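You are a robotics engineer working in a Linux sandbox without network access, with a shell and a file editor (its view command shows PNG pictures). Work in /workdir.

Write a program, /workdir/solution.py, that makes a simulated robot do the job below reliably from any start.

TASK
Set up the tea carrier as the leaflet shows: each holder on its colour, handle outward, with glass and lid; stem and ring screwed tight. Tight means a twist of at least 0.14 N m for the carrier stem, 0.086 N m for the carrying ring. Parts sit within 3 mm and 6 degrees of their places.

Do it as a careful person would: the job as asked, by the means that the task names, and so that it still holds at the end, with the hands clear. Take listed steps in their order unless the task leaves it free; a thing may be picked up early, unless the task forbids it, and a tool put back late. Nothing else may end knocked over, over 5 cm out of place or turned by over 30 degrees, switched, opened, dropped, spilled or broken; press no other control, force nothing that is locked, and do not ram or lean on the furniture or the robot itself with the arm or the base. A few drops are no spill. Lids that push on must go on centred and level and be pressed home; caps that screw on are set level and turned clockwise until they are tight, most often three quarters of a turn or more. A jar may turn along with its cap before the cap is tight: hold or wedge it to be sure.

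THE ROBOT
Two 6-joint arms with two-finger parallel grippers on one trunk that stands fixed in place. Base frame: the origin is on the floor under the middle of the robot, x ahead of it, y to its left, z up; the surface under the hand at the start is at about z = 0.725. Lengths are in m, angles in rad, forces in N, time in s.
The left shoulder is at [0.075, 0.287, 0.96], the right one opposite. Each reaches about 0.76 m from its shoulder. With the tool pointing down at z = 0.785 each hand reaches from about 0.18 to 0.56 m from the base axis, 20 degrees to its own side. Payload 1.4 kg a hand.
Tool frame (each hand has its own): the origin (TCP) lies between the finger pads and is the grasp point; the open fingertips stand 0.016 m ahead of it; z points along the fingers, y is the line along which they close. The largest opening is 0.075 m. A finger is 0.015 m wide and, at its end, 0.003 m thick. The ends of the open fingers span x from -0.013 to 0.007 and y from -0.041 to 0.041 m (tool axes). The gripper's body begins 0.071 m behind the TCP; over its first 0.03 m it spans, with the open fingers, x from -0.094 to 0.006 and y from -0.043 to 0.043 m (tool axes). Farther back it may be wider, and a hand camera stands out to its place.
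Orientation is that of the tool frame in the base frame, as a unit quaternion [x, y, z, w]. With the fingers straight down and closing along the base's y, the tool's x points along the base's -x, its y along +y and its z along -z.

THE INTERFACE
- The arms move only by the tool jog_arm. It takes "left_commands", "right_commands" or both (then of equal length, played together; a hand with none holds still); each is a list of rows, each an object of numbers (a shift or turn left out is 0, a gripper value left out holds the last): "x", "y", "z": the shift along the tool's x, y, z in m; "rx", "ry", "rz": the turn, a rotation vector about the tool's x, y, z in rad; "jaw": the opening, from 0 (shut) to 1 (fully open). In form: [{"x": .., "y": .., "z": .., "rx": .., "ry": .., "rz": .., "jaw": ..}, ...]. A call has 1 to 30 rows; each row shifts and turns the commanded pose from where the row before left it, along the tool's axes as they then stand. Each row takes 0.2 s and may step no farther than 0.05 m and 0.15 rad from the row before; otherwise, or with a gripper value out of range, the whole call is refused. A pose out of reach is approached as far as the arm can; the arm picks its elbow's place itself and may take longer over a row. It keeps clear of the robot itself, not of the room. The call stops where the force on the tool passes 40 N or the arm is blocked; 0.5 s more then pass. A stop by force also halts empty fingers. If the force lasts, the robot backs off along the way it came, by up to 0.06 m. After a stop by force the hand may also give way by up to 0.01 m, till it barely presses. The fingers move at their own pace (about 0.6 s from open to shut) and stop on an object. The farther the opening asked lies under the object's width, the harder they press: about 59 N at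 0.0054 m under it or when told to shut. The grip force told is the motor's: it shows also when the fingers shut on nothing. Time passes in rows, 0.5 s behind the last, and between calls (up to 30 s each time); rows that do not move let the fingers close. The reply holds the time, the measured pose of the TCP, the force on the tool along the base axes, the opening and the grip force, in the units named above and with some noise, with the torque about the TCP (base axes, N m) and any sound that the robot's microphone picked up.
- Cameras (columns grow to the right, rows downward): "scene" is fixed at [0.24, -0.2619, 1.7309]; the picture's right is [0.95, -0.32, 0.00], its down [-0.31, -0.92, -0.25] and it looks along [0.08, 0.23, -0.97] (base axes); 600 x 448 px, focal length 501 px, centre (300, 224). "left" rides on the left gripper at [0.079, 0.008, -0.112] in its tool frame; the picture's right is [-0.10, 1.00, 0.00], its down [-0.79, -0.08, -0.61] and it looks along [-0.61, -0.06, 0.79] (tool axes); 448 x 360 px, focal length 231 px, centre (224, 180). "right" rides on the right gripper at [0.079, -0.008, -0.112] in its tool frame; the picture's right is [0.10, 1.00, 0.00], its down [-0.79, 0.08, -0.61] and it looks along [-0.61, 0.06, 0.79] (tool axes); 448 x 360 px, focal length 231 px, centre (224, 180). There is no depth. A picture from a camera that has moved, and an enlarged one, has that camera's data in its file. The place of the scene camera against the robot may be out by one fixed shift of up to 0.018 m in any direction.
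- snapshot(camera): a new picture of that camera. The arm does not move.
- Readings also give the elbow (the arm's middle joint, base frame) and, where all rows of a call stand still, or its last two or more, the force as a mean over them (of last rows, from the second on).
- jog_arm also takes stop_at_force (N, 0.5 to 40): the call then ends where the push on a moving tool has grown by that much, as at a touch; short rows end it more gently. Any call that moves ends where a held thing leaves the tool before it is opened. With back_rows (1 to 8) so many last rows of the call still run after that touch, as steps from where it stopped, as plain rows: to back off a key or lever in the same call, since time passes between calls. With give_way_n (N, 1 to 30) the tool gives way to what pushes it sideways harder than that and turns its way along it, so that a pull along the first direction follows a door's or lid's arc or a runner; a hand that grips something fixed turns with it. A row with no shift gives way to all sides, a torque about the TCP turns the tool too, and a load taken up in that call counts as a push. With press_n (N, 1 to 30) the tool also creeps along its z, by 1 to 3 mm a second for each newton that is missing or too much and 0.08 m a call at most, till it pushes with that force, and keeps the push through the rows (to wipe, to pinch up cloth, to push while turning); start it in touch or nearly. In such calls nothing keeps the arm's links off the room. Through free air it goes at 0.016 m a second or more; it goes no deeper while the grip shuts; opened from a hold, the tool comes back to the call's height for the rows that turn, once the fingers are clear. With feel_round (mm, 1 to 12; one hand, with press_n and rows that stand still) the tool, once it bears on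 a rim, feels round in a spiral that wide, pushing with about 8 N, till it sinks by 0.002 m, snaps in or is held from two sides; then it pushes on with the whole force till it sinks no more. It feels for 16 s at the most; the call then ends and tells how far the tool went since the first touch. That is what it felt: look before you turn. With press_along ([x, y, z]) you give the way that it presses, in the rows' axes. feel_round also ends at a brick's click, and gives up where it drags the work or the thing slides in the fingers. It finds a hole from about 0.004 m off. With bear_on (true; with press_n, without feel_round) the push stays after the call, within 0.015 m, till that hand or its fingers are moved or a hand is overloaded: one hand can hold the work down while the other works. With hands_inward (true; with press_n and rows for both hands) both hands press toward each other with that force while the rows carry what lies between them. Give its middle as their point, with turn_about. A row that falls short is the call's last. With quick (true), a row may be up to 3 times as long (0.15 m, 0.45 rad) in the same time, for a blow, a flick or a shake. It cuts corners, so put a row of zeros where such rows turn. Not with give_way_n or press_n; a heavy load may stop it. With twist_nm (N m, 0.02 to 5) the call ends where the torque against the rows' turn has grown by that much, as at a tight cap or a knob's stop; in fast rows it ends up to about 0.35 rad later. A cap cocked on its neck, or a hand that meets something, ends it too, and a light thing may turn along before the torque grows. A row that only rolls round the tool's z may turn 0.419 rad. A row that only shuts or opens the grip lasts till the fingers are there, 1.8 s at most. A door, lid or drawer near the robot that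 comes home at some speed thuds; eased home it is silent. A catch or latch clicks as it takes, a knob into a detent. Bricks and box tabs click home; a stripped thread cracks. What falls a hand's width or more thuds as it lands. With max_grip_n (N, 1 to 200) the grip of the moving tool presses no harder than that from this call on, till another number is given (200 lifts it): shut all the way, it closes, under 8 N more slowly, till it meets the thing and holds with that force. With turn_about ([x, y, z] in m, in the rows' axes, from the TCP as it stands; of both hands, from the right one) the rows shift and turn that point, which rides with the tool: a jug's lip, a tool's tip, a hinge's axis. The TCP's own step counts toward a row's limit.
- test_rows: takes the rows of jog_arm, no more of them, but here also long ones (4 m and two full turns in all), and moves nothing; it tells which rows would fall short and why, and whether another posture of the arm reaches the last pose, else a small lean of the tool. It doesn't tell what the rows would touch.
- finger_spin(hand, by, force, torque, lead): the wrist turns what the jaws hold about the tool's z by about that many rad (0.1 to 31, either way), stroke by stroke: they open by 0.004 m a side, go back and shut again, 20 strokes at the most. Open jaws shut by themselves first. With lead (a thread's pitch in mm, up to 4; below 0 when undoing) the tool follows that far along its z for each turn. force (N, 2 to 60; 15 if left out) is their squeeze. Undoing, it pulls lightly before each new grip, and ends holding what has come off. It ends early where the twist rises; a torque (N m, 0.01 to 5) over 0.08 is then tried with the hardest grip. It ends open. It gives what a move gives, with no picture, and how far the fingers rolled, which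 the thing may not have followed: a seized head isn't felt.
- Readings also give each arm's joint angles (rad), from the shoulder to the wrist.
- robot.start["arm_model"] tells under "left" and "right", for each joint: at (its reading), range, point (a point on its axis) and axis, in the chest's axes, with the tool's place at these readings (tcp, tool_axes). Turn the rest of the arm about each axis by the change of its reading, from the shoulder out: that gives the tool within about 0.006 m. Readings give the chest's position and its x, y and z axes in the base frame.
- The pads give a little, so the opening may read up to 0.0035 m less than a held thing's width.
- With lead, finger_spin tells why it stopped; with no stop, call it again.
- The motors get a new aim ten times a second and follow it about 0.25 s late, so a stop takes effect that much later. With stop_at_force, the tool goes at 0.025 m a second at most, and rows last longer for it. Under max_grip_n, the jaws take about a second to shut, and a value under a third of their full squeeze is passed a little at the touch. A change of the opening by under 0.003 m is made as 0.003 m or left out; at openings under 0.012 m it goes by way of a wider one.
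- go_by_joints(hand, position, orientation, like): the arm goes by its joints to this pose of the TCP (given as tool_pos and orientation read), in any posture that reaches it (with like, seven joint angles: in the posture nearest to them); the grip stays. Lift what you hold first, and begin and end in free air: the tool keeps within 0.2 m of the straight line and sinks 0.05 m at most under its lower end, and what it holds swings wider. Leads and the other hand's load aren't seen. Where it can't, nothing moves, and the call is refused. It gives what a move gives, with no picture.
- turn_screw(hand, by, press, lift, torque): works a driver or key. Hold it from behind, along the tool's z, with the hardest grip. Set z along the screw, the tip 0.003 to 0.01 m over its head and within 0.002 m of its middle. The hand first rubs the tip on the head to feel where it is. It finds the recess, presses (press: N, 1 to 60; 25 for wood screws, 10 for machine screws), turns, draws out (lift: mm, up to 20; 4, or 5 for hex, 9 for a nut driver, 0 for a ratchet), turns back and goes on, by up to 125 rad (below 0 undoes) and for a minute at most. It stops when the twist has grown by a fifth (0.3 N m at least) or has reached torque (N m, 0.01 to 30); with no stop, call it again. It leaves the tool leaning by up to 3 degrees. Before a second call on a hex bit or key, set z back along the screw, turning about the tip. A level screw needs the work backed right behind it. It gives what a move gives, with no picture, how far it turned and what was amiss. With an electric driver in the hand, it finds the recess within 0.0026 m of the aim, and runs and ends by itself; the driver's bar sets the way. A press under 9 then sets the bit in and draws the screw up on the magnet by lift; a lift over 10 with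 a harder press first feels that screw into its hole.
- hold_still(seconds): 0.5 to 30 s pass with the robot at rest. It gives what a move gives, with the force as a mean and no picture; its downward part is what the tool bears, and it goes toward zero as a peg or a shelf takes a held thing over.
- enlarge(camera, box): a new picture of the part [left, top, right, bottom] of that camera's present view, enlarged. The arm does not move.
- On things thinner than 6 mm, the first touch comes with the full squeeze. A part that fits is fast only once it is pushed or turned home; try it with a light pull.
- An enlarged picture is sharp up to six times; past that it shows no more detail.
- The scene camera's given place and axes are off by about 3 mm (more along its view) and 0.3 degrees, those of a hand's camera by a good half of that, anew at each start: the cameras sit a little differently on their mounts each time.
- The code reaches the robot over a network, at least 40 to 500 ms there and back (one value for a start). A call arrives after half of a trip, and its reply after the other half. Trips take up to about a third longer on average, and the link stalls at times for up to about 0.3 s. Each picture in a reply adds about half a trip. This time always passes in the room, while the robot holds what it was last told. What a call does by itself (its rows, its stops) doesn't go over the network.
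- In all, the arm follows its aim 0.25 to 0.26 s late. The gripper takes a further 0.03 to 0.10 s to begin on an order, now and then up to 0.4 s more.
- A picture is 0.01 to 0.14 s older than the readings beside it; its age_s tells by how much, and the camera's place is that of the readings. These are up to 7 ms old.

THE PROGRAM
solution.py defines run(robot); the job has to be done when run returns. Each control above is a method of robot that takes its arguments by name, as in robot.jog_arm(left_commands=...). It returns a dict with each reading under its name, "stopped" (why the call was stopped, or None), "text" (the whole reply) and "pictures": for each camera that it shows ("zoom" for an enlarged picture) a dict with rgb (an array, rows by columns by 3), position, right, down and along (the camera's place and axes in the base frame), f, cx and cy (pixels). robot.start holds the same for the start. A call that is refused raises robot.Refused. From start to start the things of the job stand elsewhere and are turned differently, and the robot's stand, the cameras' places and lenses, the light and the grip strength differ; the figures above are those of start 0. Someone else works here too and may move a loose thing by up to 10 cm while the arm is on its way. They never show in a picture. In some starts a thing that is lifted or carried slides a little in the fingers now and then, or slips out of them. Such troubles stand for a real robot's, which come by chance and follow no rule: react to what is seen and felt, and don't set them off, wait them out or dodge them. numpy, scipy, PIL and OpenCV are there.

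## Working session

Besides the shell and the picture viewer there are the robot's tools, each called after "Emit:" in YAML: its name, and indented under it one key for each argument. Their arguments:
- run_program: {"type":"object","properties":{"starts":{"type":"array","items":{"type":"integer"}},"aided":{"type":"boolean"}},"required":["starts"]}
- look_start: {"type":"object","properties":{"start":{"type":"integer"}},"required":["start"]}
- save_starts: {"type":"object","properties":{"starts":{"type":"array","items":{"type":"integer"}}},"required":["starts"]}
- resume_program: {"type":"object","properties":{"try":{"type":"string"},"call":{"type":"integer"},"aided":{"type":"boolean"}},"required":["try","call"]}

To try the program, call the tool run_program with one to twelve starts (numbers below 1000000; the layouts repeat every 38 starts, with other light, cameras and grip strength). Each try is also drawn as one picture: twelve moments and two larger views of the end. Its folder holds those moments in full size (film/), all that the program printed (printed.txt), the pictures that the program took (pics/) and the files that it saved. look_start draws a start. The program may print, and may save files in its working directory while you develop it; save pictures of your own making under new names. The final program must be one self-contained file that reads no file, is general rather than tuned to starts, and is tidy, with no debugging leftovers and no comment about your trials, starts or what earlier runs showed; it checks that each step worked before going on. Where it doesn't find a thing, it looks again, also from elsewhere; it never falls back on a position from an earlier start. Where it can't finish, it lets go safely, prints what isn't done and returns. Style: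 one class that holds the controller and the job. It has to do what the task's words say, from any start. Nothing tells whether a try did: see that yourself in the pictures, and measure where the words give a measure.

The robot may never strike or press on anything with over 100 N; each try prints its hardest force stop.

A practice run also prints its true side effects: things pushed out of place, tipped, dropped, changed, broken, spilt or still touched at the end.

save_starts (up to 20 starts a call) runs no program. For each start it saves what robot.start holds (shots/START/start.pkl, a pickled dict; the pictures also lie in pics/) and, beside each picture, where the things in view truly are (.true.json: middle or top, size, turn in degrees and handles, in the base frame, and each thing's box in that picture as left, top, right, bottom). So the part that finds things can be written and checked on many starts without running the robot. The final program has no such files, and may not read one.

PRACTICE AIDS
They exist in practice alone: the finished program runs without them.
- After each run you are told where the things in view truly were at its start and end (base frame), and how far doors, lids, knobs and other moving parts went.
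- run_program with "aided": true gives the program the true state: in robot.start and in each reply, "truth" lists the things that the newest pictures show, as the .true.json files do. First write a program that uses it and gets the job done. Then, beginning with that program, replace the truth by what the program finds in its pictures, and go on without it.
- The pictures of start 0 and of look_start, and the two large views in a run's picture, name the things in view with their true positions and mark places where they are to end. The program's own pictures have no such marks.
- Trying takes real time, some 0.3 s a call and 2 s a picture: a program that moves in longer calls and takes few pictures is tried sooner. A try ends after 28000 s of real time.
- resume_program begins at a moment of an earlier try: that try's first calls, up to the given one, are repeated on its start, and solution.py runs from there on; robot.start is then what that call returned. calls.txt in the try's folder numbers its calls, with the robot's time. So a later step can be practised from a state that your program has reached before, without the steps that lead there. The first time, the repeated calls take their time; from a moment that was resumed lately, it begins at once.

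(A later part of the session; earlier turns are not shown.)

```bash
cd /workdir; cat src/f_moving.py
```

```text
    # ------------------------------------------------------------ moving

    def true_joints(self, arm, tool=None):
        """The arm's true joint angles, now or for tool poses."""
        if tool is None:
            return arm.joints + arm.terms @ self.state[arm.slot]
        return joints_for(inv(self.pose(arm.parent)) @ tool)

    def tool_at(self, arm, joints):
        return self.pose(arm.parent) @ links(joints)[..., -1, :, :]

    def limits(self, arm):
        """The lowest and highest true joint angles, with a margin."""
        offsets = self.state[arm.slot][:6]
        return np.maximum(JOINT_LOW + offsets, JOINT_LOW - [1, 1, 0.1, 1, 1, 1]) + 0.035, JOINT_HIGH + offsets - 0.035

    def slack(self, arm, joints):
        """How far the joints are within their limits."""
        low, high = self.limits(arm)
        return np.minimum(joints - low, high - joints).min(-1)

    def obstacles(self, *but):
        """The solids of all known things that no hand holds."""
        left_out = [id(thing) for thing in but + tuple(arm.held for arm in self.arms)]
        return [Item(pose=pose @ solid.pose, half=solid.half) for thing in self.known() if id(thing) not in left_out
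                for pose in [self.pose(thing)] for solid in SOLIDS[thing.kind]]

    def clearance(self, arm, joints, opening, obstacles, load=None):
        """Least gap between the arm, with its load, and the table or the obstacles, for each row of joints."""
        chain = self.pose(arm.parent) @ links(joints)
        balls = gripper_balls(opening)
        if load is not None:
            points = moved(self.pose(load, arm), surface_points(SOLIDS[load.kind]))
            balls = np.vstack([balls, np.c_[points, np.zeros(len(points))]])
        points = moved(chain[:, -1], balls[:, :3])
        heights = points[..., 2] - TABLE + 0.012 * (balls[:, 3] == 0)
        gaps = np.minimum(distance_to(obstacles + STAND, points), heights) - balls[:, 3]
        forearm = np.linspace(chain[:, 2, :3, 3], chain[:, 3, :3, 3], 7, axis=1)
        return np.minimum(gaps.min(1), distance_to(obstacles, forearm).min(1) - 0.045)

    def jog(self, arm, path, opening=None, still=1, **options):
        """Takes the arm through rows of true joint angles. Returns why it stopped, if it did."""
        aims = []
        for joints in path:
            read = joints - arm.terms @ self.state[arm.slot]
            aims.append(arm.parent.pose @ links(joints - self.error_terms(arm, read) @ self.state[arm.slot])[-1])
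        rows = []
        for start, end in zip([arm.reading] + aims, aims):
            step = change_between(np.eye(4), inv(start) @ end)
            count = int(max(norm(step[:3]) / 0.048, norm(step[3:]) / 0.145)) + 1
            rows += [dict(zip(("x", "y", "z", "rx", "ry", "rz"), (step / count).tolist())) for _ in range(count)]
        rows += [{"x": 0.0} for _ in range(still)]
        if opening is not None:
            rows[0]["jaw"] = float(np.clip(opening / WIDEST, 0, 1))
        for first in range(0, len(rows), 30):
            self.note(self.robot.jog_arm(**{arm.name + "_commands": rows[first:first + 30]}, **options))
            if self.reply["stopped"]:
                break
        return self.reply["stopped"]

    def move(self, arm, path, **options):
        if self.jog(arm, path, **options):
            raise RuntimeError("the %s arm was stopped: %s" % (arm.name, self.reply["stopped"]))

    def line(self, arm, goal, step=0.015):
        """Joint rows along the straight line from where the tool is to the goal."""
        start = self.pose(arm)
        change = change_between(start, goal)
        count = int(max(norm(change[:3]) / step, norm(change[3:]) / 0.1)) + 1
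        return self.true_joints(arm, np.array([nudged(start, change * (k + 1) / count) for k in range(count)]))

    def way_up(self, arm, height):
        """Joint rows that take the tool straight up. It leans outward as far as the arm's limits demand."""
        now, heights = self.true_joints(arm), np.linspace(0, height, int(abs(height) / (6 * MM)) + 2)
        across = heading(now[0] - np.pi / 2)
        tools = [nudged(self.pose(arm), np.r_[0, 0, 0, lean * across]) for lean in np.arange(0, 0.5, 0.01)]
        joints = self.true_joints(arm, shift(np.outer(heights, UP))[:, None] @ tools)
        allowed = self.slack(arm, joints) > min(self.slack(arm, now), 0) - 0.005
        return joints[range(len(heights)), allowed.argmax(1)][1:]

    def rise(self, arm, height):
        self.move(arm, self.way_up(arm, height))

    def rise_clear(self, arm, least, opening):
        """Rises by least or more, till the hand at that opening and its load are clear of the things round them."""
        rows = np.vstack([self.true_joints(arm), self.way_up(arm, 0.09)])
        high_enough = np.linspace(0, 0.09, len(rows)) >= least
        gaps = self.clearance(arm, rows, opening, self.obstacles(), arm.held)
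        last = np.argmax(np.minimum(gaps, 0.012) + high_enough)
        if last:
            self.move(arm, rows[1:last + 1])

    def through(self, arm, stations):
        """Joint rows that pass the stations, evenly and with short steps of the tool."""
        rows = []
        for start, end in zip(stations, stations[1:]):
            tools = self.tool_at(arm, np.linspace(start, end, 5))
            length = norm(np.diff(tools[:, :3, 3], axis=0), axis=1).sum()
            rows += list(np.linspace(start, end, int(max(length / 0.025, abs(end - start).max() / 0.11)) + 2)[1:])
        return np.array(rows)

    def low_way(self, arm, ends, obstacles):
        """Stations between two postures, along which the load stays as low as the things beneath it allow."""
        first, last = self.tool_at(arm, ends)[:, :3, 3]
        count = int(max(norm((last - first)[:2]) / 0.02, abs(ends[1] - ends[0]).max() / 0.15)) + 3
        tools = self.tool_at(arm, np.linspace(*ends, count))
        tools[:, :3, 3] = np.linspace(first, last, count)
        heights = self.clearance_below(arm, tools)
        levels = np.arange(LOW, max(heights.max(), 0.11) + 0.04, 0.013)
        aside, height = np.array(list(product(np.linspace(-0.06, 0.06, 7), levels))).T
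        offsets = np.outer(aside, unit(np.cross(UP, last - first))) + np.outer(height, UP)
        joints = self.true_joints(arm, shift(offsets - heights[:, None, None] * UP) @ tools[:, None])
        gaps = self.clearance(arm, joints.reshape(-1, 6), arm.opening, obstacles, arm.held).reshape(count, -1)
        costs = height + 20 * np.maximum(0.02 - gaps, 0) + 9 * (self.slack(arm, joints) < 0)
        costs[[0, -1]] += 99 * abs(aside) + 3 * abs(height - heights[[0, -1], None])
        steps, origins = 60 * ((offsets[:, None] - offsets) ** 2).sum(-1), []
        for k in range(1, count):
            origins.append((costs[k - 1] + steps).argmin(1))
            costs[k] += (costs[k - 1] + steps).min(1)
        cells = [costs[-1].argmin()]
        for origin in origins[::-1]:
            cells.insert(0, origin[cells[0]])
        self.say("  low", (height[cells] * 1e3).round().astype(int), (aside[cells] * 100).round().astype(int), round(gaps[range(count), cells].min() * 1e3)) #DEV
        return joints[range(count), cells]

    def route(self, arm, goal):
        """A free way to the goal's joint angles: low with a load, else up, across and down, else bent at random."""
        start, obstacles = self.true_joints(arm), self.obstacles()
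        ends = np.array([start, goal])
        least = min(self.clearance(arm, ends, arm.opening, obstacles, arm.held).min() - 2 * MM, 0.012)

        def judged(stations):
            stations = np.clip(stations, *self.limits(arm))
            rows = self.through(arm, [start, *stations, goal])
            gaps = self.clearance(arm, np.vstack([rows, (rows[1:] + rows[:-1]) / 2]), arm.opening, obstacles, arm.held)
            cost = (np.maximum(0.025 - gaps, 0) ** 2).sum() * 1e4 + 3e3 * max(least - gaps.min(), 0) + 0.05 * len(rows)
            return Item(stations=stations, rows=rows, cost=cost, gap=gaps.min())

        tools = self.tool_at(arm, ends)
        heights, ways = self.clearance_below(arm, tools), [self.low_way(arm, ends, obstacles)] if arm.held else []
        if heights.min() > 0.1 or norm(tools[0, :2, 3] - tools[1, :2, 3]) < 0.04:
            ways.append(np.array([(start + goal) / 2]))
        for back, height in product((0, 0.06, 0.14), (0.085, 0.11, 0.14, 0.2, 0.25)):
            raised = shift(np.outer(np.maximum(height - heights, 0), UP)) @ tools
            ways.append(self.true_joints(arm, np.r_[raised, shift(-back * heading(ends[:, 0])) @ raised][[0, 2, 3, 1]]))
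        best = judged(ways[0])
        for count in range(1, 500):
            if best.gap > least:
                break
            bend = self.random.normal(0, 0.15, best.stations.shape) * (self.random.random(best.stations.shape) < 0.15)
            other = judged(ways[count] if count < len(ways) else best.stations + bend)
            best = min(best, other, key=lambda way: way.cost)
        if count > len(ways) or (arm.held and count > 1): self.say("ROUTE", count, best.gap, least) #DEV
        if best.gap < min(least, 3 * MM):
            raise RuntimeError("no free way for the %s arm" % arm.name)
        return best.rows

    def clearance_below(self, arm, tools):
        """Height over the table of the lowest point of the gripper and its load."""
        points = gripper_balls(arm.opening)
        lowest = (moved(tools, points[:, :3])[..., 2] - points[:, 3]).min(-1)
        if arm.held:
            load = moved(self.pose(arm.held, arm), surface_points(SOLIDS[arm.held.kind]))
            lowest = np.minimum(lowest, moved(tools, load)[..., 2].min(-1))
        return lowest - TABLE

    def travel(self, arm, goal, opening=0.0):
        """Goes to the goal's joint angles, once the other arm is out of the way. An empty hand opens that far."""
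        for other in self.arms:
            if other is not arm:
                self.park(other)
        arm.parked = False
        before = arm.opening
        if not arm.held and abs(before - opening) > 3 * MM:
            self.rise_clear(arm, 0, opening)
            self.jog(arm, [], opening)
            if arm.opening > 1.1 * opening + 1.5 * MM:
                self.jog(arm, [], max(before, arm.opening + 0.01))
                self.rise(arm, LOW)
                raise RuntimeError("something is between the %s fingers" % arm.name)
        self.move(arm, self.route(arm, goal))

    def park(self, arm):
        """Takes the arm up and out to its own side."""
        if not arm.parked:
            outward = np.sign(SHOULDERS[arm.name][1]) * 0.9
            rest = shift(SHOULDERS[arm.name] + 0.25 * heading(outward) + 0.06 * UP) @ pointing(outward, 0)
            self.jog(arm, self.route(arm, self.true_joints(arm, rest)), still=0)
            arm.parked = True

    def vantages(self, arm, point, distances, lowest=0.1):
        """Postures from which the camera sees the point past the fingers, with the view's slant and length."""
        yaws = bearing(point - SHOULDERS[arm.name]) + np.linspace(-1.8, 1.8, 13)
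        yaw, tilt, distance = np.array(list(product(yaws, np.arange(-0.45, 1, 0.15), distances))).T
        tools = pointing(yaw, tilt)
        sight = tools[:, :3, :3] @ SIGHT
        tools = shift(point - distance[:, None] * sight) @ tools @ shift(-arm.camera.pose[:3, 3])
        joints = self.true_joints(arm, tools)
        keep = (self.slack(arm, joints) > 0.05) & (self.clearance_below(arm, tools) > lowest)
        if keep.any():
            keep[keep] = self.clearance(arm, joints[keep], arm.opening, self.obstacles(), arm.held) > 0.025
        return Item(joints=joints[keep], tools=tools[keep], sight=sight[keep], slant=np.arccos(-sight[keep, 2]),
                    distance=distance[keep])

    def look_at(self, arm, point, breadth):
        """A view, from where the arm is, that shows about that breadth round the point."""
        whole = Item(pose=self.pose(arm.camera), f=arm.lens.f, centre=arm.lens.centre)
        pixels = project(whole, point + breadth / 2 * np.r_[np.eye(3), -np.eye(3)])
        zoom = min((arm.lens.size / np.ptp(pixels, axis=0)).min(), 6)
        return self.picture(arm, (pixels.min(0) + pixels.max(0)) / 2, zoom)
```

```bash
cd /workdir; ls runs | tail -15; cat dev/up.py; cat dev/sol_drop.py; for s in 283 305; do echo == $s; grep -n -E "DROP|Mishap|MISSING|Stopped|Not done|SOUGHT" runs/038_$s/printed.txt | cut -c1-170 | head -60; done
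```

```text
036_start234
036_start245
036_start75
037_start223
037_start75
038_start261
038_start272
038_start283
038_start294
038_start300
038_start305
038_start316
038_start327
038_start338
038_start349
"upper-case log lines"
import sys,glob,re
for run in sorted(glob.glob('/workdir/runs/%s*'%sys.argv[1].replace('_','_start')),key=lambda r:int(r.split('start')[-1])):
    print('==',run[14:])
    for l in open(run+'/log.txt'):
        l=re.sub(r'(\.\d\d)\d+',r'\1',re.sub(' +',' ',l.strip()).replace('[ ','[').replace(' ]',']')).replace(' for the','').replace(' place','');w=l.split()
        if len(w)>2 and w[2].isupper() and w[2] not in sys.argv[2:]+['CHECKPOINT','STROKE']: print(w[0],' '.join(w[2:])[:150])
import sys,os
sys.path.insert(0,'/workdir/dev')
from wrap import *
PLANS={0:'glass bowl ring',1:'lid cover ring',2:'stem cover',3:'lid bowl cover',4:'glass lid ring',5:'bowl cover ring',6:'holder lid stem',7:'lid ring',8:'glass cover ring',9:'holder bowl ring'}
class Dropper(Dev):
    def bring(s,arm,part,seat):
        placed=sum(p.done for p in s.parts if p.kind==part.kind)
        if part.kind in s.drops and (part.seat[0,3]==0 or placed>=2):
            s.drops.remove(part.kind);rng=np.random.default_rng(s.seed+len(s.drops))
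            goal=s.true_joints(arm,s.pose(s.tray)@shift((part.grip.depth+0.02)*UP)@seat@s.pose(arm,part))
            rows=s.route(arm,goal);k=min(int(len(rows)*rng.uniform(.45,1.15)),len(rows))
            s.move(arm,rows[:k]);s.say('INJECT',part.name,k,len(rows),brief(s.pose(part,s.tray)));print('Dropped on purpose:',part.name)
            s.jog(arm,[],arm.opening+0.012,still=3);raise RuntimeError('test drop')
        return super().bring(arm,part,seat)
def run(robot):
    J=Dropper(Counter(robot));t0=time.time();J.seed=int(os.getcwd().split('start')[-1]);J.drops=PLANS[J.seed%10].split()
    try: J.run()
    except Exception: J.say(traceback.format_exc());print(traceback.format_exc()[-400:])
== 283
== 305grep: runs/038_283/printed.txt: No such file or directory
grep: runs/038_305/printed.txt: No such file or directory
```

```bash
cd /workdir; python dev/up.py 038_283 JUDGED FALLEN PLAN READINGS ROUTE SEATED | head -70; python dev/up.py 038_305 JUDGED FALLEN PLAN READINGS ROUTE SEATED | head -60
```

```text
== 038_start283
189 MISHAP the holder blue is not where it was
209 SOUGHT holder blue True 0.92 [410.6 111.9 725.] [0. 0. 90.]
436 INJECT lid green 9 20 [-150.9 -60.2 58.1] [0.6 0.1 169.]
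437 MISHAP test drop
457 SOUGHT lid green True 0.81 [550.3 -10.2 725.] [0. 0. 0.]
710 INJECT bowl 24 28 [23.7 -22.9 209.5] [1. 0.5 142.4]
711 MISHAP test drop
730 SOUGHT bowl False 0.0 [397. -34.9 936.2] [0.2 -1. -39.5]
738 SOUGHT bowl False 0.0 [397. -34.9 936.2] [0.2 -1. -39.5]
746 SOUGHT bowl False 0.0 [397. -34.9 936.2] [0.2 -1. -39.5]
756 SOUGHT bowl False 0.0 [397. -34.9 936.2] [0.2 -1. -39.5]
765 SOUGHT bowl False 0.0 [397. -34.9 936.2] [0.2 -1. -39.5]
775 SOUGHT bowl False 0.0 [397. -34.9 936.2] [0.2 -1. -39.5]
784 SOUGHT bowl False 0.0 [397. -34.9 936.2] [0.2 -1. -39.5]
793 SOUGHT bowl False 0.0 [397. -34.9 936.2] [0.2 -1. -39.5]
802 SOUGHT bowl False 0.0 [397. -34.9 936.2] [0.2 -1. -39.5]
812 SOUGHT bowl False 0.0 [397. -34.9 936.2] [0.2 -1. -39.5]
820 SOUGHT bowl False 0.0 [397. -34.9 936.2] [0.2 -1. -39.5]
830 SOUGHT bowl False 0.0 [397. -34.9 936.2] [0.2 -1. -39.5]
841 SOUGHT bowl False 0.0 [397. -34.9 936.2] [0.2 -1. -39.5]
851 SOUGHT bowl False 0.0 [397. -34.9 936.2] [0.2 -1. -39.5]
860 SOUGHT bowl False 0.0 [397. -34.9 936.2] [0.2 -1. -39.5]
868 SOUGHT bowl False 0.0 [397. -34.9 936.2] [0.2 -1. -39.5]
877 SOUGHT bowl False 0.0 [397. -34.9 936.2] [0.2 -1. -39.5]
885 SOUGHT bowl False 0.0 [397. -34.9 936.2] [0.2 -1. -39.5]
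894 SOUGHT bowl False 0.0 [397. -34.9 936.2] [0.2 -1. -39.5]
902 SOUGHT bowl False 0.0 [397. -34.9 936.2] [0.2 -1. -39.5]
911 SOUGHT bowl False 0.0 [397. -34.9 936.2] [0.2 -1. -39.5]
919 SOUGHT bowl False 0.0 [397. -34.9 936.2] [0.2 -1. -39.5]
928 SOUGHT bowl False 0.0 [397. -34.9 936.2] [0.2 -1. -39.5]
936 SOUGHT bowl False 0.0 [397. -34.9 936.2] [0.2 -1. -39.5]
945 SOUGHT bowl True 0.43 [827.4 -398.9 735.5] [3.7 31.1 1.7]
945 MISHAP no hand can bring the bowl to its
955 MISSING lid red 358.0
963 SOUGHT lid red False 0.0 [354. -54.5 805.4] [0. -0.2 18.7]
963 SOUGHT bowl False 0.0 [827.4 -398.9 735.5] [3.7 31.1 1.7]
972 SOUGHT lid red False 0.0 [354. -54.5 805.4] [0. -0.2 18.7]
972 SOUGHT bowl False 0.0 [827.4 -398.9 735.5] [3.7 31.1 1.7]
980 SOUGHT lid red False 0.0 [354. -54.5 805.4] [0. -0.2 18.7]
980 SOUGHT bowl False 0.0 [827.4 -398.9 735.5] [3.7 31.1 1.7]
988 SOUGHT lid red False 0.0 [354. -54.5 805.4] [0. -0.2 18.7]
988 SOUGHT bowl False 0.0 [827.4 -398.9 735.5] [3.7 31.1 1.7]
998 SOUGHT lid red False 0.0 [354. -54.5 805.4] [0. -0.2 18.7]
998 SOUGHT bowl False 0.0 [827.4 -398.9 735.5] [3.7 31.1 1.7]
1007 SOUGHT lid red False 0.0 [354. -54.5 805.4] [0. -0.2 18.7]
1007 SOUGHT bowl False 0.0 [827.4 -398.9 735.5] [3.7 31.1 1.7]
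1016 SOUGHT lid red False 0.0 [354. -54.5 805.4] [0. -0.2 18.7]
1016 SOUGHT bowl False 0.0 [827.4 -398.9 735.5] [3.7 31.1 1.7]
1024 SOUGHT lid red True 0.49 [648.2 -3.7 740.] [-4.8 49.1 -0.5]
1024 SOUGHT bowl False 0.0 [827.4 -398.9 735.5] [3.7 31.1 1.7]
1032 SOUGHT bowl False 0.0 [827.4 -398.9 735.5] [3.7 31.1 1.7]
1040 SOUGHT bowl False 0.0 [827.4 -398.9 735.5] [3.7 31.1 1.7]
1048 SOUGHT bowl True 0.42 [825.5 -399.2 737.5] [1.6 30.9 -2.]
1048 MISHAP no hand can bring the lid red to its
1066 SOUGHT lid red False 0.0 [648.2 -3.7 740.] [-4.8 49.1 -0.5]
1074 SOUGHT lid red False 0.0 [648.2 -3.7 740.] [-4.8 49.1 -0.5]
1082 SOUGHT lid red True 0.51 [653.1 -1.5 739.1] [-0.5 49.7 7.7]
1082 MISHAP no hand can bring the lid red to its
1100 SOUGHT lid red False 0.0 [653.1 -1.5 739.1] [-0.5 49.7 7.7]
1108 SOUGHT lid red False 0.0 [653.1 -1.5 739.1] [-0.5 49.7 7.7]
1116 SOUGHT lid red True 0.49 [652.2 -28.5 739.2] [-6.5 49. -3.3]
1116 MISHAP no hand can bring the lid red to its
1134 SOUGHT lid red False 0.0 [652.2 -28.5 739.2] [-6.5 49. -3.3]
1142 SOUGHT lid red False 0.0 [652.2 -28.5 739.2] [-6.5 49. -3.3]
1150 SOUGHT lid red True 0.49 [648.2 17.3 740.] [-11.9 48. -9.2]
1150 MISHAP no hand can bring the lid red to its
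1169 SOUGHT lid red False 0.0 [648.2 17.3 740.] [-11.9 48. -9.2]
1178 SOUGHT lid red False 0.0 [648.2 17.3 740.] [-11.9 48. -9.2]
1187 SOUGHT lid red True 0.51 [641.5 121.4 739.5] [-4.6 52.4 -1.3]
== 038_start305
94 SOUGHT ring True 0.75 [717.4 -283.5 738.5] [7.2 137.4 110.1]
267 MISHAP the glass yellow is not where it was
287 SOUGHT glass yellow True 0.73 [531.3 -207. 725.] [0. 0. 0.]
712 INJECT bowl 24 27 [19.5 -20.7 209.2] [0.9 0.9 142.3]
713 MISHAP test drop
724 MISSING lid red 334.0
732 SOUGHT lid red False 0.0 [393.6 -4.6 805.3] [0.1 0.2 31.3]
732 SOUGHT bowl True 0.4 [435.6 31.7 810.5] [33.3 -6.6 6.7]
740 SOUGHT lid red False 0.0 [393.6 -4.6 805.3] [0.1 0.2 31.3]
749 SOUGHT lid red False 0.0 [393.6 -4.6 805.3] [0.1 0.2 31.3]
759 SOUGHT lid red False 0.0 [393.6 -4.6 805.3] [0.1 0.2 31.3]
768 SOUGHT lid red False 0.0 [393.6 -4.6 805.3] [0.1 0.2 31.3]
778 SOUGHT lid red False 0.0 [393.6 -4.6 805.3] [0.1 0.2 31.3]
787 SOUGHT lid red True 0.59 [728.2 -96.4 736.6] [-4.8 44.1 -7.8]
790 MISHAP the lid red is not where it was
809 SOUGHT lid red True 0.57 [720.6 -15.6 739.1] [-6.6 40.8 -14.4]
827 SOUGHT lid red True 0.46 [724.2 -78.5 740.] [-3.7 49. -2.7]
827 MISHAP no hand can bring the lid red to its
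845 SOUGHT lid red True 0.53 [724.2 -37.7 736.1] [-6.6 40.8 -14.4]
847 MISHAP the lid red is not where it was
866 SOUGHT lid red True 0.43 [725.7 -46.1 737.6] [-3.6 46. -2.8]
866 MISHAP no hand can bring the lid red to its
884 SOUGHT lid red False 0.0 [725.7 -46.1 737.6] [-3.6 46. -2.8]
892 SOUGHT lid red False 0.0 [725.7 -46.1 737.6] [-3.6 46. -2.8]
900 SOUGHT lid red True 0.42 [720.2 -126.8 743.1] [-3.8 41.1 -7.5]
902 MISHAP the lid red is not where it was
921 SOUGHT lid red True 0.49 [719.6 -17.4 738.9] [-4. 39.1 -8.2]
946 SOUGHT lid red True 0.46 [726. -9.6 734.7] [-4.1 38.1 -8.3]
946 MISHAP no hand can bring the lid red to its
964 SOUGHT lid red True 0.47 [720.5 14.7 737.2] [-5.6 42.2 -8.3]
985 SOUGHT lid red False 0.0 [675.8 54.6 737.2] [-5.6 42.2 -8.3]
994 SOUGHT lid red False 0.0 [675.8 54.6 737.2] [-5.6 42.2 -8.3]
1003 SOUGHT lid red True 0.42 [715.9 76.4 741.3] [-3.9 42.9 -7.8]
1006 MISHAP no hand can bring the lid red to its
1024 SOUGHT lid red False 0.0 [716.4 75.9 745.2] [-5. 50.3 -7.2]
1033 SOUGHT lid red False 0.0 [716.4 75.9 745.2] [-5. 50.3 -7.2]
1042 SOUGHT lid red True 0.46 [719.8 22.8 739.4] [0.8 44.2 4.]
1044 MISHAP the lid red is not where it was
1062 SOUGHT lid red False 0.0 [719.8 22.8 739.4] [0.8 44.2 4.]
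1071 SOUGHT lid red False 0.0 [719.8 22.8 739.4] [0.8 44.2 4.]
1080 SOUGHT lid red True 0.43 [720.9 54.8 737.4] [-3.9 44.1 -7.4]
1082 MISHAP the lid red is not where it was
1100 SOUGHT lid red False 0.0 [720.9 54.8 737.4] [-3.9 44.1 -7.4]
1109 SOUGHT lid red False 0.0 [720.9 54.8 737.4] [-3.9 44.1 -7.4]
1118 SOUGHT lid red True 0.43 [718.9 109.2 737.3] [1.7 43.1 4.8]
1120 MISHAP the lid red is not where it was
1138 SOUGHT lid red False 0.0 [718.9 109.2 737.3] [1.7 43.1 4.8]
1147 SOUGHT lid red False 0.0 [718.9 109.2 737.3] [1.7 43.1 4.8]
1156 SOUGHT lid red True 0.44 [714.9 9.6 743.4] [-3.9 44.1 -7.4]
1169 STOPPED Traceback (most recent call last):
```

```bash
cd /workdir; python dev/up.py 038_316 JUDGED FALLEN READINGS ROUTE SEATED | tail -50; python dev/up.py 038_261 FALLEN READINGS ROUTE SEATED PLAN | tail -50
```

```text
1335 SOUGHT holder green False 0.0 [577.5 55.2 788.5] [129.9 -38.3 -87.5]
1343 SOUGHT holder green False 0.0 [577.5 55.2 788.5] [129.9 -38.3 -87.5]
1354 SOUGHT holder green False 0.0 [577.5 55.2 788.5] [129.9 -38.3 -87.5]
1362 SOUGHT holder green False 0.0 [577.5 55.2 788.5] [129.9 -38.3 -87.5]
1371 SOUGHT holder green False 0.0 [577.5 55.2 788.5] [129.9 -38.3 -87.5]
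1380 SOUGHT holder green False 0.0 [577.5 55.2 788.5] [129.9 -38.3 -87.5]
1388 SOUGHT holder green True 0.39 [672.5 -514.3 783.4] [-5.2 36. -18.7]
1388 PLAN holder green right 18.71 drag 45.00
1391 MISHAP the holder green is not where it was
1409 SOUGHT holder green False 0.0 [693.5 -506.7 787.8] [-24.3 47.2 -1.]
1417 SOUGHT glass green True 0.41 [353.2 -100.1 747.] [-27. 81.8 8.2]
1417 SOUGHT holder green False 0.0 [693.5 -506.7 787.8] [-24.3 47.2 -1.]
1426 SOUGHT holder green True 0.42 [676.2 -421.2 776.5] [2. 37. 3.8]
1426 PLAN holder green right 18.60 drag 45.00
1428 MISHAP the holder green is not where it was
1446 SOUGHT holder green True 0.51 [725.2 -345.9 741.2] [-7.5 39.2 -17.1]
1446 PLAN holder green right 21.55 drag 45.00
1448 MISHAP the holder green is not where it was
1467 SOUGHT holder green True 0.44 [724.7 -368.1 741.] [-0.1 38.3 3.3]
1467 PLAN holder green right 20.56 drag 45.0
1469 MISHAP the holder green is not where it was
1488 SOUGHT holder green True 0.43 [730.1 -427.3 737.] [-4.4 38. -14.2]
1488 PLAN holder green right 22.60 drag 45.0
1505 SOUGHT holder green True 0.49 [706.5 -351. 761.6] [6.7 39.7 14.4]
1505 PLAN holder green right 20.11 drag 54.99
1507 MISHAP the holder green is not where it was
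1525 SOUGHT holder green True 0.44 [709. -374.9 755.5] [0.2 39.1 -6.1]
1525 PLAN holder green right 19.48 drag 45.00
1528 PLAN holder green right 22.24 drag 54.99
1530 MISHAP the holder green is not where it was
1549 SOUGHT holder green True 0.5 [722.5 -471.3 743.3] [-6. 39.7 -15.4]
1549 PLAN holder green right 22.05 drag 45.00
1551 MISHAP the holder green is not where it was
1569 SOUGHT holder green True 0.48 [722.5 -586. 741.8] [-13.7 33.5 -45.9]
1569 PLAN holder green right 22.11 drag 55.00
1587 SOUGHT holder green False 0.0 [687.8 -537.1 741.8] [-13.7 33.5 -45.9]
1595 SOUGHT glass green True 0.44 [355.6 -102.8 744.2] [-41.4 76.4 -6.9]
1595 SOUGHT holder green False 0.0 [687.8 -537.1 741.8] [-13.7 33.5 -45.9]
1603 SOUGHT holder green False 0.0 [687.8 -537.1 741.8] [-13.7 33.5 -45.9]
1611 SOUGHT holder green False 0.0 [687.8 -537.1 741.8] [-13.7 33.5 -45.9]
1619 SOUGHT holder green True 0.39 [709.7 -378.3 749.] [-1.3 37. -2.6]
1619 PLAN holder green right 19.12 drag 35.00
1621 MISHAP the holder green is not where it was
1639 SOUGHT holder green True 0.43 [729.8 -441.6 741.3] [-10.2 42.2 -20.1]
1639 PLAN holder green right 22.36 drag 45.0
1642 MISHAP the holder green is not where it was
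1660 SOUGHT holder green True 0.47 [707.8 -520.3 751.9] [-10.9 35.9 -21.5]
1660 PLAN holder green right 21.20 drag 55.00
1663 MISHAP the holder green is not where it was
1663 STOPPED Traceback (most recent call last):
215 JUDGED holder red True 0.58 [-0.1 -0.8 0.2] [0. -0.2 -0.3] 0.27
222 JUDGED holder red True 0.74 [-0.4 -0.7 -0.4] [-0.1 -0.4 -0.4] 0.29
222 JUDGED holder yellow True 0.74 [0.6 -0.5 -0.3] [-0.1 -0.1 -0.2] 0.28
222 JUDGED holder green True 0.75 [-0.6 -0.3 -0.4] [0. -0. -0.8] 0.25
222 JUDGED holder blue True 0.75 [0.6 -0.3 -0.4] [0.1 0.1 -0.3] 0.25
222 JUDGED holder white True 0.72 [0.3 0.4 -0.3] [0.4 -0.2 -0.3] 0.19
248 JUDGED glass yellow True 0.64 [-0. -0.5 -0.1] [-0.2 -0.2 130.] 0.17
274 JUDGED glass blue True 0.62 [0.5 -0.2 -0.2] [0. 0.2 9.7] 0.19
295 JUDGED glass white True 0.58 [0.9 0. -0.1] [0.2 -0.2 -70.1] 0.3
319 JUDGED glass green True 0.64 [-0.9 -0. -0.1] [-0.1 0.2 20.2] 0.31
346 JUDGED glass red True 0.6 [-0.2 -0.1 -0.1] [0. 0. -140.1] 0.09
353 JUDGED glass red True 0.62 [-0.4 -0.5 -0.5] [0. -0.4 -140.1] 0.26
353 JUDGED glass yellow True 0.62 [-0.2 -0.7 -0.4] [-0.3 0. 130.] 0.29
353 JUDGED glass green True 0.71 [-0.7 -0.1 -0.2] [-0.2 -0. 20.2] 0.24
353 JUDGED glass blue True 0.61 [0.6 -0.2 -0.2] [0. 0.1 9.7] 0.22
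353 JUDGED glass white True 0.6 [1.3 0.2 -0.1] [0.4 -0.5 -70.1] 0.44
374 JUDGED lid red True 0.76 [0.4 -0.1 0.] [0.3 0.2 -139.9] 0.14
397 JUDGED lid yellow True 0.76 [-0.8 0.5 0.1] [-0.1 -0. 120.1] 0.34
411 INJECT lid blue 12 18 [-97.3 -96.6 73.4] [-0.5 0.4 162.9]
412 MISHAP test drop
424 JUDGED lid red True 0.88 [0.5 0.1 0.5] [-0. -0. -139.9] 0.22
424 JUDGED lid yellow True 0.86 [-0.9 0.6 0.5] [0.2 0.2 120.1] 0.39
433 SOUGHT lid blue True 0.91 [431.5 5.1 725.] [0. 0. 0.]
460 JUDGED lid blue True 0.75 [0.1 0.5 0.2] [-0.1 0.2 -39.9] 0.19
483 JUDGED lid green True 0.72 [0.3 0.7 0.2] [-0.1 0. 29.9] 0.25
510 JUDGED lid white False 0.69 [-2. -0.6 0.2] [-0. 0.2 -150.2] 0.71
533 JUDGED lid white True 0.71 [-0.6 -0. 0.] [0.1 0.3 -140.] 0.19
541 JUDGED lid red True 0.89 [0.4 0. 0.4] [0. 0.1 -139.9] 0.18
541 JUDGED lid yellow True 0.86 [-0.9 0.7 0.4] [0.2 0.2 120.] 0.4
541 JUDGED lid green True 0.83 [0.4 0.7 0.2] [0. 0.2 29.8] 0.27
541 JUDGED lid blue True 0.79 [0.1 0.4 0.1] [-0.1 0.4 -39.9] 0.15
541 JUDGED lid white True 0.84 [-0.4 -0.2 0.3] [-0.1 0.3 -140.] 0.18
689 JUDGED stem True 0.64 [0. 0. -0.2] [0. -0.1 -25.9] 0.08
697 JUDGED stem True 0.73 [0.1 0. -0.1] [0. -0.1 -25.8] 0.05
722 JUDGED bowl True 0.61 [0.2 -0. 0.] [0. 0. 140.] 0.06
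730 JUDGED bowl True 0.74 [0.2 0.1 -0.5] [-0.1 -0. 140.] 0.2
744 INJECT cover 33 33 [-0.4 -1. 213.8] [1.8 0.2 140.1]
745 MISHAP test drop
764 SOUGHT cover False 0.0 [332.7 -86.4 882.5] [0.6 0.5 -39.6]
773 SOUGHT cover True 0.44 [332.4 -87.2 883.1] [0.2 -0.1 179.9]
797 JUDGED cover True 0.69 [-0. 0.3 -0.2] [0.1 -0. 0.1] 0.13
804 JUDGED cover True 0.77 [-0. 0.4 -0.3] [0.1 0.1 0.1] 0.18
838 INJECT ring 19 28 [-42.7 -86.4 135.] [-5.2 -38.9 -104.7]
839 MISHAP test drop
859 SOUGHT ring False 0.0 [372.9 -7.7 881.9] [35.6 -7.7 68.7]
867 SOUGHT ring False 0.0 [372.9 -7.7 881.9] [35.6 -7.7 68.7]
876 SOUGHT ring False 0.0 [372.9 -7.7 881.9] [35.6 -7.7 68.7]
886 SOUGHT ring True 0.73 [334.9 147.1 738.5] [33. 123.3 98.8]
1162 JUDGED ring True 0.63 [0.1 0.1 0.2] [-0.2 0.1 -131.] 0.08
1169 JUDGED ring True 0.71 [0.3 0.2 0.3] [-0.2 -0.2 -131.] 0.16
```

```bash
cd /workdir; cat src/d_room.py; ls runs/038_start283 runs/038_start283/film; grep -n -A12 "INJECT bowl" runs/038_start283/log.txt | cut -c1-160
```

```text
# ---------------------------------------------------------------- room to move

def cylinder(low, high, radius, pose=np.eye(4)):
    return Item(pose=pose @ shift(MM * UP * (low + high) / 2), half=MM * np.array([radius, (high - low) / 2]))


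def box(low, high, pose=np.eye(4)):
    return Item(pose=pose @ shift(MM * np.add(low, high) / 2), half=MM * np.subtract(high, low) / 2)


LEAFLET_SLOPE = spin(1, -60 * DEGREE)
SOLIDS = {
    "tray": [cylinder(0, 12, 104), cylinder(12, 18, 4)],
    "holder": [cylinder(0, 36, 24), box((24, -3, 10), (42, 3, 35))],
    "glass": [cylinder(0, 40, 21), cylinder(40, 78, 25.5)],
    "lid": [cylinder(0, 9, 27), cylinder(9, 12, 17), cylinder(12, 27, 7)],
    "bowl": [cylinder(0, 30, 28)],
    "cover": [cylinder(0, 8, 29), cylinder(8, 20, 10)],
    "stem": [cylinder(0, 36, 11), cylinder(36, 112, 5.5), cylinder(112, 125, 14), cylinder(125, 180, 4)],
    "ring": [cylinder(0, 12, 11.2), cylinder(-3, 3, 19, shift((0, 0, 0.033)) @ spin(0, np.pi / 2))],
    "block": [cylinder(0, 38, 43)],
    "leaflet": [box((0, -215, -150), (305, 215, 2), LEAFLET_SLOPE)],
}
# The robot's own shelf and shoulders.
STAND = [box((-200, -435, 797), (174, 435, 863))] + [cylinder(-100, 260, 75, shift(at)) for at in SHOULDERS.values()]


def gripper_balls(opening):
    """Balls (x, y, z, radius) that enclose the gripper and its camera, in the tool frame."""
    finger = []
    for z in (16, 11, 5, -2, -10, -19, -29, -39, -50, -60):
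        back = np.interp(z, (-60, -45, -25, 16), (-94, -60, -40, -13))
        for x in np.linspace(7, back, int((7 - back) / (14 - z / 2.5)) + 3):
            finger += [(x, opening / MM / 2 + y, z, 0) for y in (0, 3 + (16 - z) * 17 / 76)]
    body = [(x, y, -88, 17) for x, y in product((-80, -56, -32, -8), (-36, -12, 12, 36))]
    wrist = [(-44, 0, -125, 32), (-44, 0, -160, 32), (-44, 0, -200, 38), (-100, 0, -190, 42), (-80, 0, -120, 22)]
    camera = [(79, -12, -112, 15), (79, 12, -112, 15)] + [(x, 0, -112, 8) for x in (0, 15, 30, 45, 60)]
    return MM * np.vstack([finger, np.array(finger) * [1, -1, 1, 1], body, wrist, camera])


def surface_points(solids):
    points = []
    for solid in solids:
        if len(solid.half) == 3:
            local = np.array(list(product((-1, 1), repeat=3))) * solid.half
        else:
            rim = solid.half[0] * heading(np.arange(0, 6.28, min(0.8, 0.01 / solid.half[0])))
            local = np.vstack([rim + z * UP for z in np.linspace(-1, 1, int(solid.half[1] / 0.01) + 2) * solid.half[1]])
        points.append(moved(solid.pose, local))
    return np.vstack(points)


def distance_to(solids, points, far=0.05):
    """Distance from each point to the nearest solid, negative inside. Points come in rows of near neighbours."""
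    least = np.full(points.shape[:-1], far + 0.045)
    low, high = points.min(-2), points.max(-2)
    for solid in solids:
        middle = solid.pose[:3, 3]
        near = norm(np.clip(middle, low, high) - middle, axis=-1) < norm(solid.half) + far + 0.045
        if near.any():
            local = abs((points[near] - middle) @ solid.pose[:3, :3])
            if len(solid.half) == 2:
                local = np.stack([np.hypot(local[..., 0], local[..., 1]), local[..., 2]], -1)
            beyond = local - solid.half
            least[near] = np.minimum(least[near], norm(np.maximum(beyond, 0), axis=-1) + np.minimum(beyond.max(-1), 0))
    return least


# ---------------------------------------------------------------- grasps

YAWS, TILTS = np.arange(0, 360, 10) * DEGREE, np.r_[-90, -40:66:5, 75, 90] * DEGREE
# Indices into YAWS: of each yaw after each turn, and of each yaw along half a turn clockwise.
TURNED = np.add.outer(range(len(YAWS)), range(len(YAWS))) % len(YAWS)
CLOCKWISE = TURNED[-np.arange(19)]
# How high an empty hand and a load are taken up.
RISE, LOW = 0.045, 0.022
# The elbow angle of an arm too straight to twist well, and the least moves that free the joints from sticking.
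STRETCHED = -47 * DEGREE
LEAST_SLIDE = DEGREE * np.array([0.6, 1.5, 1.5, 1.5, 1.2, 1.2])


def grip_for(kind, tips, top, width, widest, depth, press=4, proud=3, rest=np.eye(4), yaws=range(len(YAWS)), body=None):
    """The grasps of a part that has the pose rest on the table, by yaw and tilt.

    In mm: to what height the fingertips reach down from what top, the part's width there and at most above,
    how deep it sinks into its place, how far it is pressed on, how proud of its seat it may seem to stop and,
    if its turn matters, the radius of its round body."""
    bite = MM * np.c_[-3 + 7 * np.clip(TILTS / 0.8, -1, 1), 0 * TILTS, 12 + 0 * TILTS]
    poses = pointing(*np.meshgrid(YAWS, TILTS, indexing="ij")) @ shift(-bite)
    lowest = moved(poses, MM * np.array([(7, 0, 16), (-13, 0, 16)]))[..., 2].min(-1)
    poses[..., 2, 3] += tips * MM - lowest
    poses = inv(rest) @ poses
    balls = np.vstack([gripper_balls((widest + more) * MM) for more in (6, 16)])
    gaps = (distance_to(SOLIDS[kind], moved(poses, balls[:, :3])) - balls[:, 3]).min(-1)
    usable = (gaps > 2 * MM) & np.isin(range(len(YAWS)), yaws)[:, None]
    return Item(poses=poses, costs=np.where(usable, (TILTS / 0.6) ** 2, np.inf), rest=rest, width=width * MM,
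                height=moved(inv(rest), (tips + 8) * MM * UP)[2], hover=(top - tips + 4) * MM,
                wide=(widest + 16) * MM, loose=(widest + 8) * MM, depth=depth * MM, press=press * MM, proud=proud * MM,
                axis=abs(rest[2, :3]).argmax(), body=body and body * MM)


GRIPS = {
    "holder": grip_for("holder", 15, 36, 48, 48, 8, body=27),
    "glass": grip_for("glass", 54, 78, 49, 51, 32, proud=6),
    "lid": grip_for("lid", 15.5, 27, 14, 14, 2.5, press=1.5, proud=3.5),
    "stem": grip_for("stem", 109, 125, 28, 28, 5.5),
    "bowl": grip_for("bowl", 8, 30, 56, 56, 55),
    "cover": grip_for("cover", 10.5, 20, 20, 20, 30),
    "ring": grip_for("ring", 25, 52, 38, 38, 6, yaws=(9, 27), body=12),
}
LYING_RING = grip_for("ring", 0.5, 24, 38, 38, 6, rest=LYING, body=21)
# Of the parts that screw on: the grasps for turning, how high over its seat the thread starts, and the twist to
# reach (N m). The ring is best taken by its flat faces, square or a little ahead, else across its loop.
THREADS = {
    "stem": Item(grip=GRIPS["stem"], start=4 * MM, twist=0.27),
    "ring": Item(grip=grip_for("ring", 25, 52, 38, 38, 0, yaws=(0, 9, 15, 16, 17, 18, 27, 33, 34, 35)),
                 start=5 * MM, twist=0.22),
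}
THREADS["ring"].grip.costs[[9, 27]] += 1.5


def drag_for(height, pressed):
    """Poses in which the shut fingers drag a part: hooked into it at that height (mm), or pressed on its top.

    For pressing, the fingertips' edge has to be level, and the soft arm has to aim well below it."""
    yaws, tilts = (np.arange(0, end, 5 if pressed else 10) * DEGREE for end in (360, 75))
    rolls = (-np.pi / 2, np.pi / 2) if pressed else YAWS[::3]
    tools = np.array([pointing(yaw, 5 * DEGREE + tilt) @ spin(2, roll)
                      for yaw, tilt, roll in product(yaws, tilts, rolls)])
    tools = tools @ shift((0.003, 0, -0.016))
    tools[:, 2, 3] += height * MM + 0.01 * abs(tools[:, 2, 0]) + 0.003 * abs(tools[:, 2, 1])
    return Item(tools=tools, press=(16 if pressed else 2) * MM)


DRAGS = {"holder": drag_for(25, False), "lid": drag_for(24, True), "bowl": drag_for(19, False),
         "cover": drag_for(17, True), "ring": drag_for(-1, False)}


runs/038_start283:
calls.txt
cp_bowl.pkl
cp_glass.pkl
cp_holder.pkl
cp_lid.pkl
cp_stem.pkl
film
film.png
log.txt
over
pics
printed.txt
solution.py
views

runs/038_start283/film:
00_0s.png
01_82s.png
02_174s.png
03_382s.png
04_739s.png
05_1020s.png
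06_1403s.png
07_1993s.png
08_2826s.png
09_3353s.png
10_3970s.png
11_4564s.png
567:710 t1449 INJECT bowl 24 28 [ 23.7 -22.9 209.5] [  1.    0.5 142.4]
568-711 t1451 MISHAP test drop
569-713 t1455 follow 713 [0, 0, 0, 0, 0, 0, 0, 0, 0, 0, 0, 0, 0, 0, 0, 0, 0, 0, 0, 0, 0, 0, 0, 0, 0, 0] 0.9s bowl:0.00 [0. 0. 0.]
570-713 t1455 follow 713 [0, 0, 0, 0, 0, 0, 0, 0, 0, 0, 0, 0, 0, 0, 0, 0, 0, 0, 0, 0, 0, 0, 0, 0, 0, 0, 0, 0, 0, 0, 0, 0] 1.2s bowl:0.00 [0. 0. 0.]
571-715 t1459 follow 715 [362, 362, 364, 362, 362, 364, 364, 364, 362, 362, 362, 362, 364, 363, 364, 363, 363, 362, 362, 362, 362, 364, 362, 362, 362, 362, 361,
572-718 t1472 follow 718 [1222, 1223] 0.6s tray:0.74 [-0.2 -0.4 -0. ] holder:0.41 [-0.2 -0.3  0. ] holder:0.67 [-0.3 -0.3  0. ] holder:0.47 [-0.2 -0.4 -0. ] hol
573-720 t1475 follow 720 [1164, 1168] 1.1s tray:0.75 [-0.7  1.7  0.4] holder:0.56 [-0.7  1.7  0.4] holder:0.56 [-0.7  1.8  0.2] holder:0.37 [-0.7  1.8  0.4] hol
574-722 t1479 follow 722 [1391, 1398] 1.3s tray:0.74 [-0.2 -0.2 -0. ] holder:0.58 [-0.2 -0.1  0. ] holder:0.67 [-0.3 -0.1 -0. ] holder:0.50 [-0.2 -0.2 -0.1] hol
575-730 t1494 FALLEN bowl [447.4 -99.9 826. ] [  6.9 113.8  -0.4] 0.2 0.0
576-730 t1494 FALLEN bowl [502.6 -20.3 752. ] [ 9.6 78.8 -7.8] 0.07 0.0
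577-730 t1494 FALLEN bowl [ 464.2 -124.1  824.9] [-107.   -23.7   -9.7] 0.18 0.0
578-730 t1494 FALLEN bowl [505.8 -21.1 748.5] [18.  72.1 10.2] 0.08 0.0
579-730 t1494 FALLEN bowl [418.9 -56.8 858.2] [  0.1  -0.  178.6] -0.03 0.0
```

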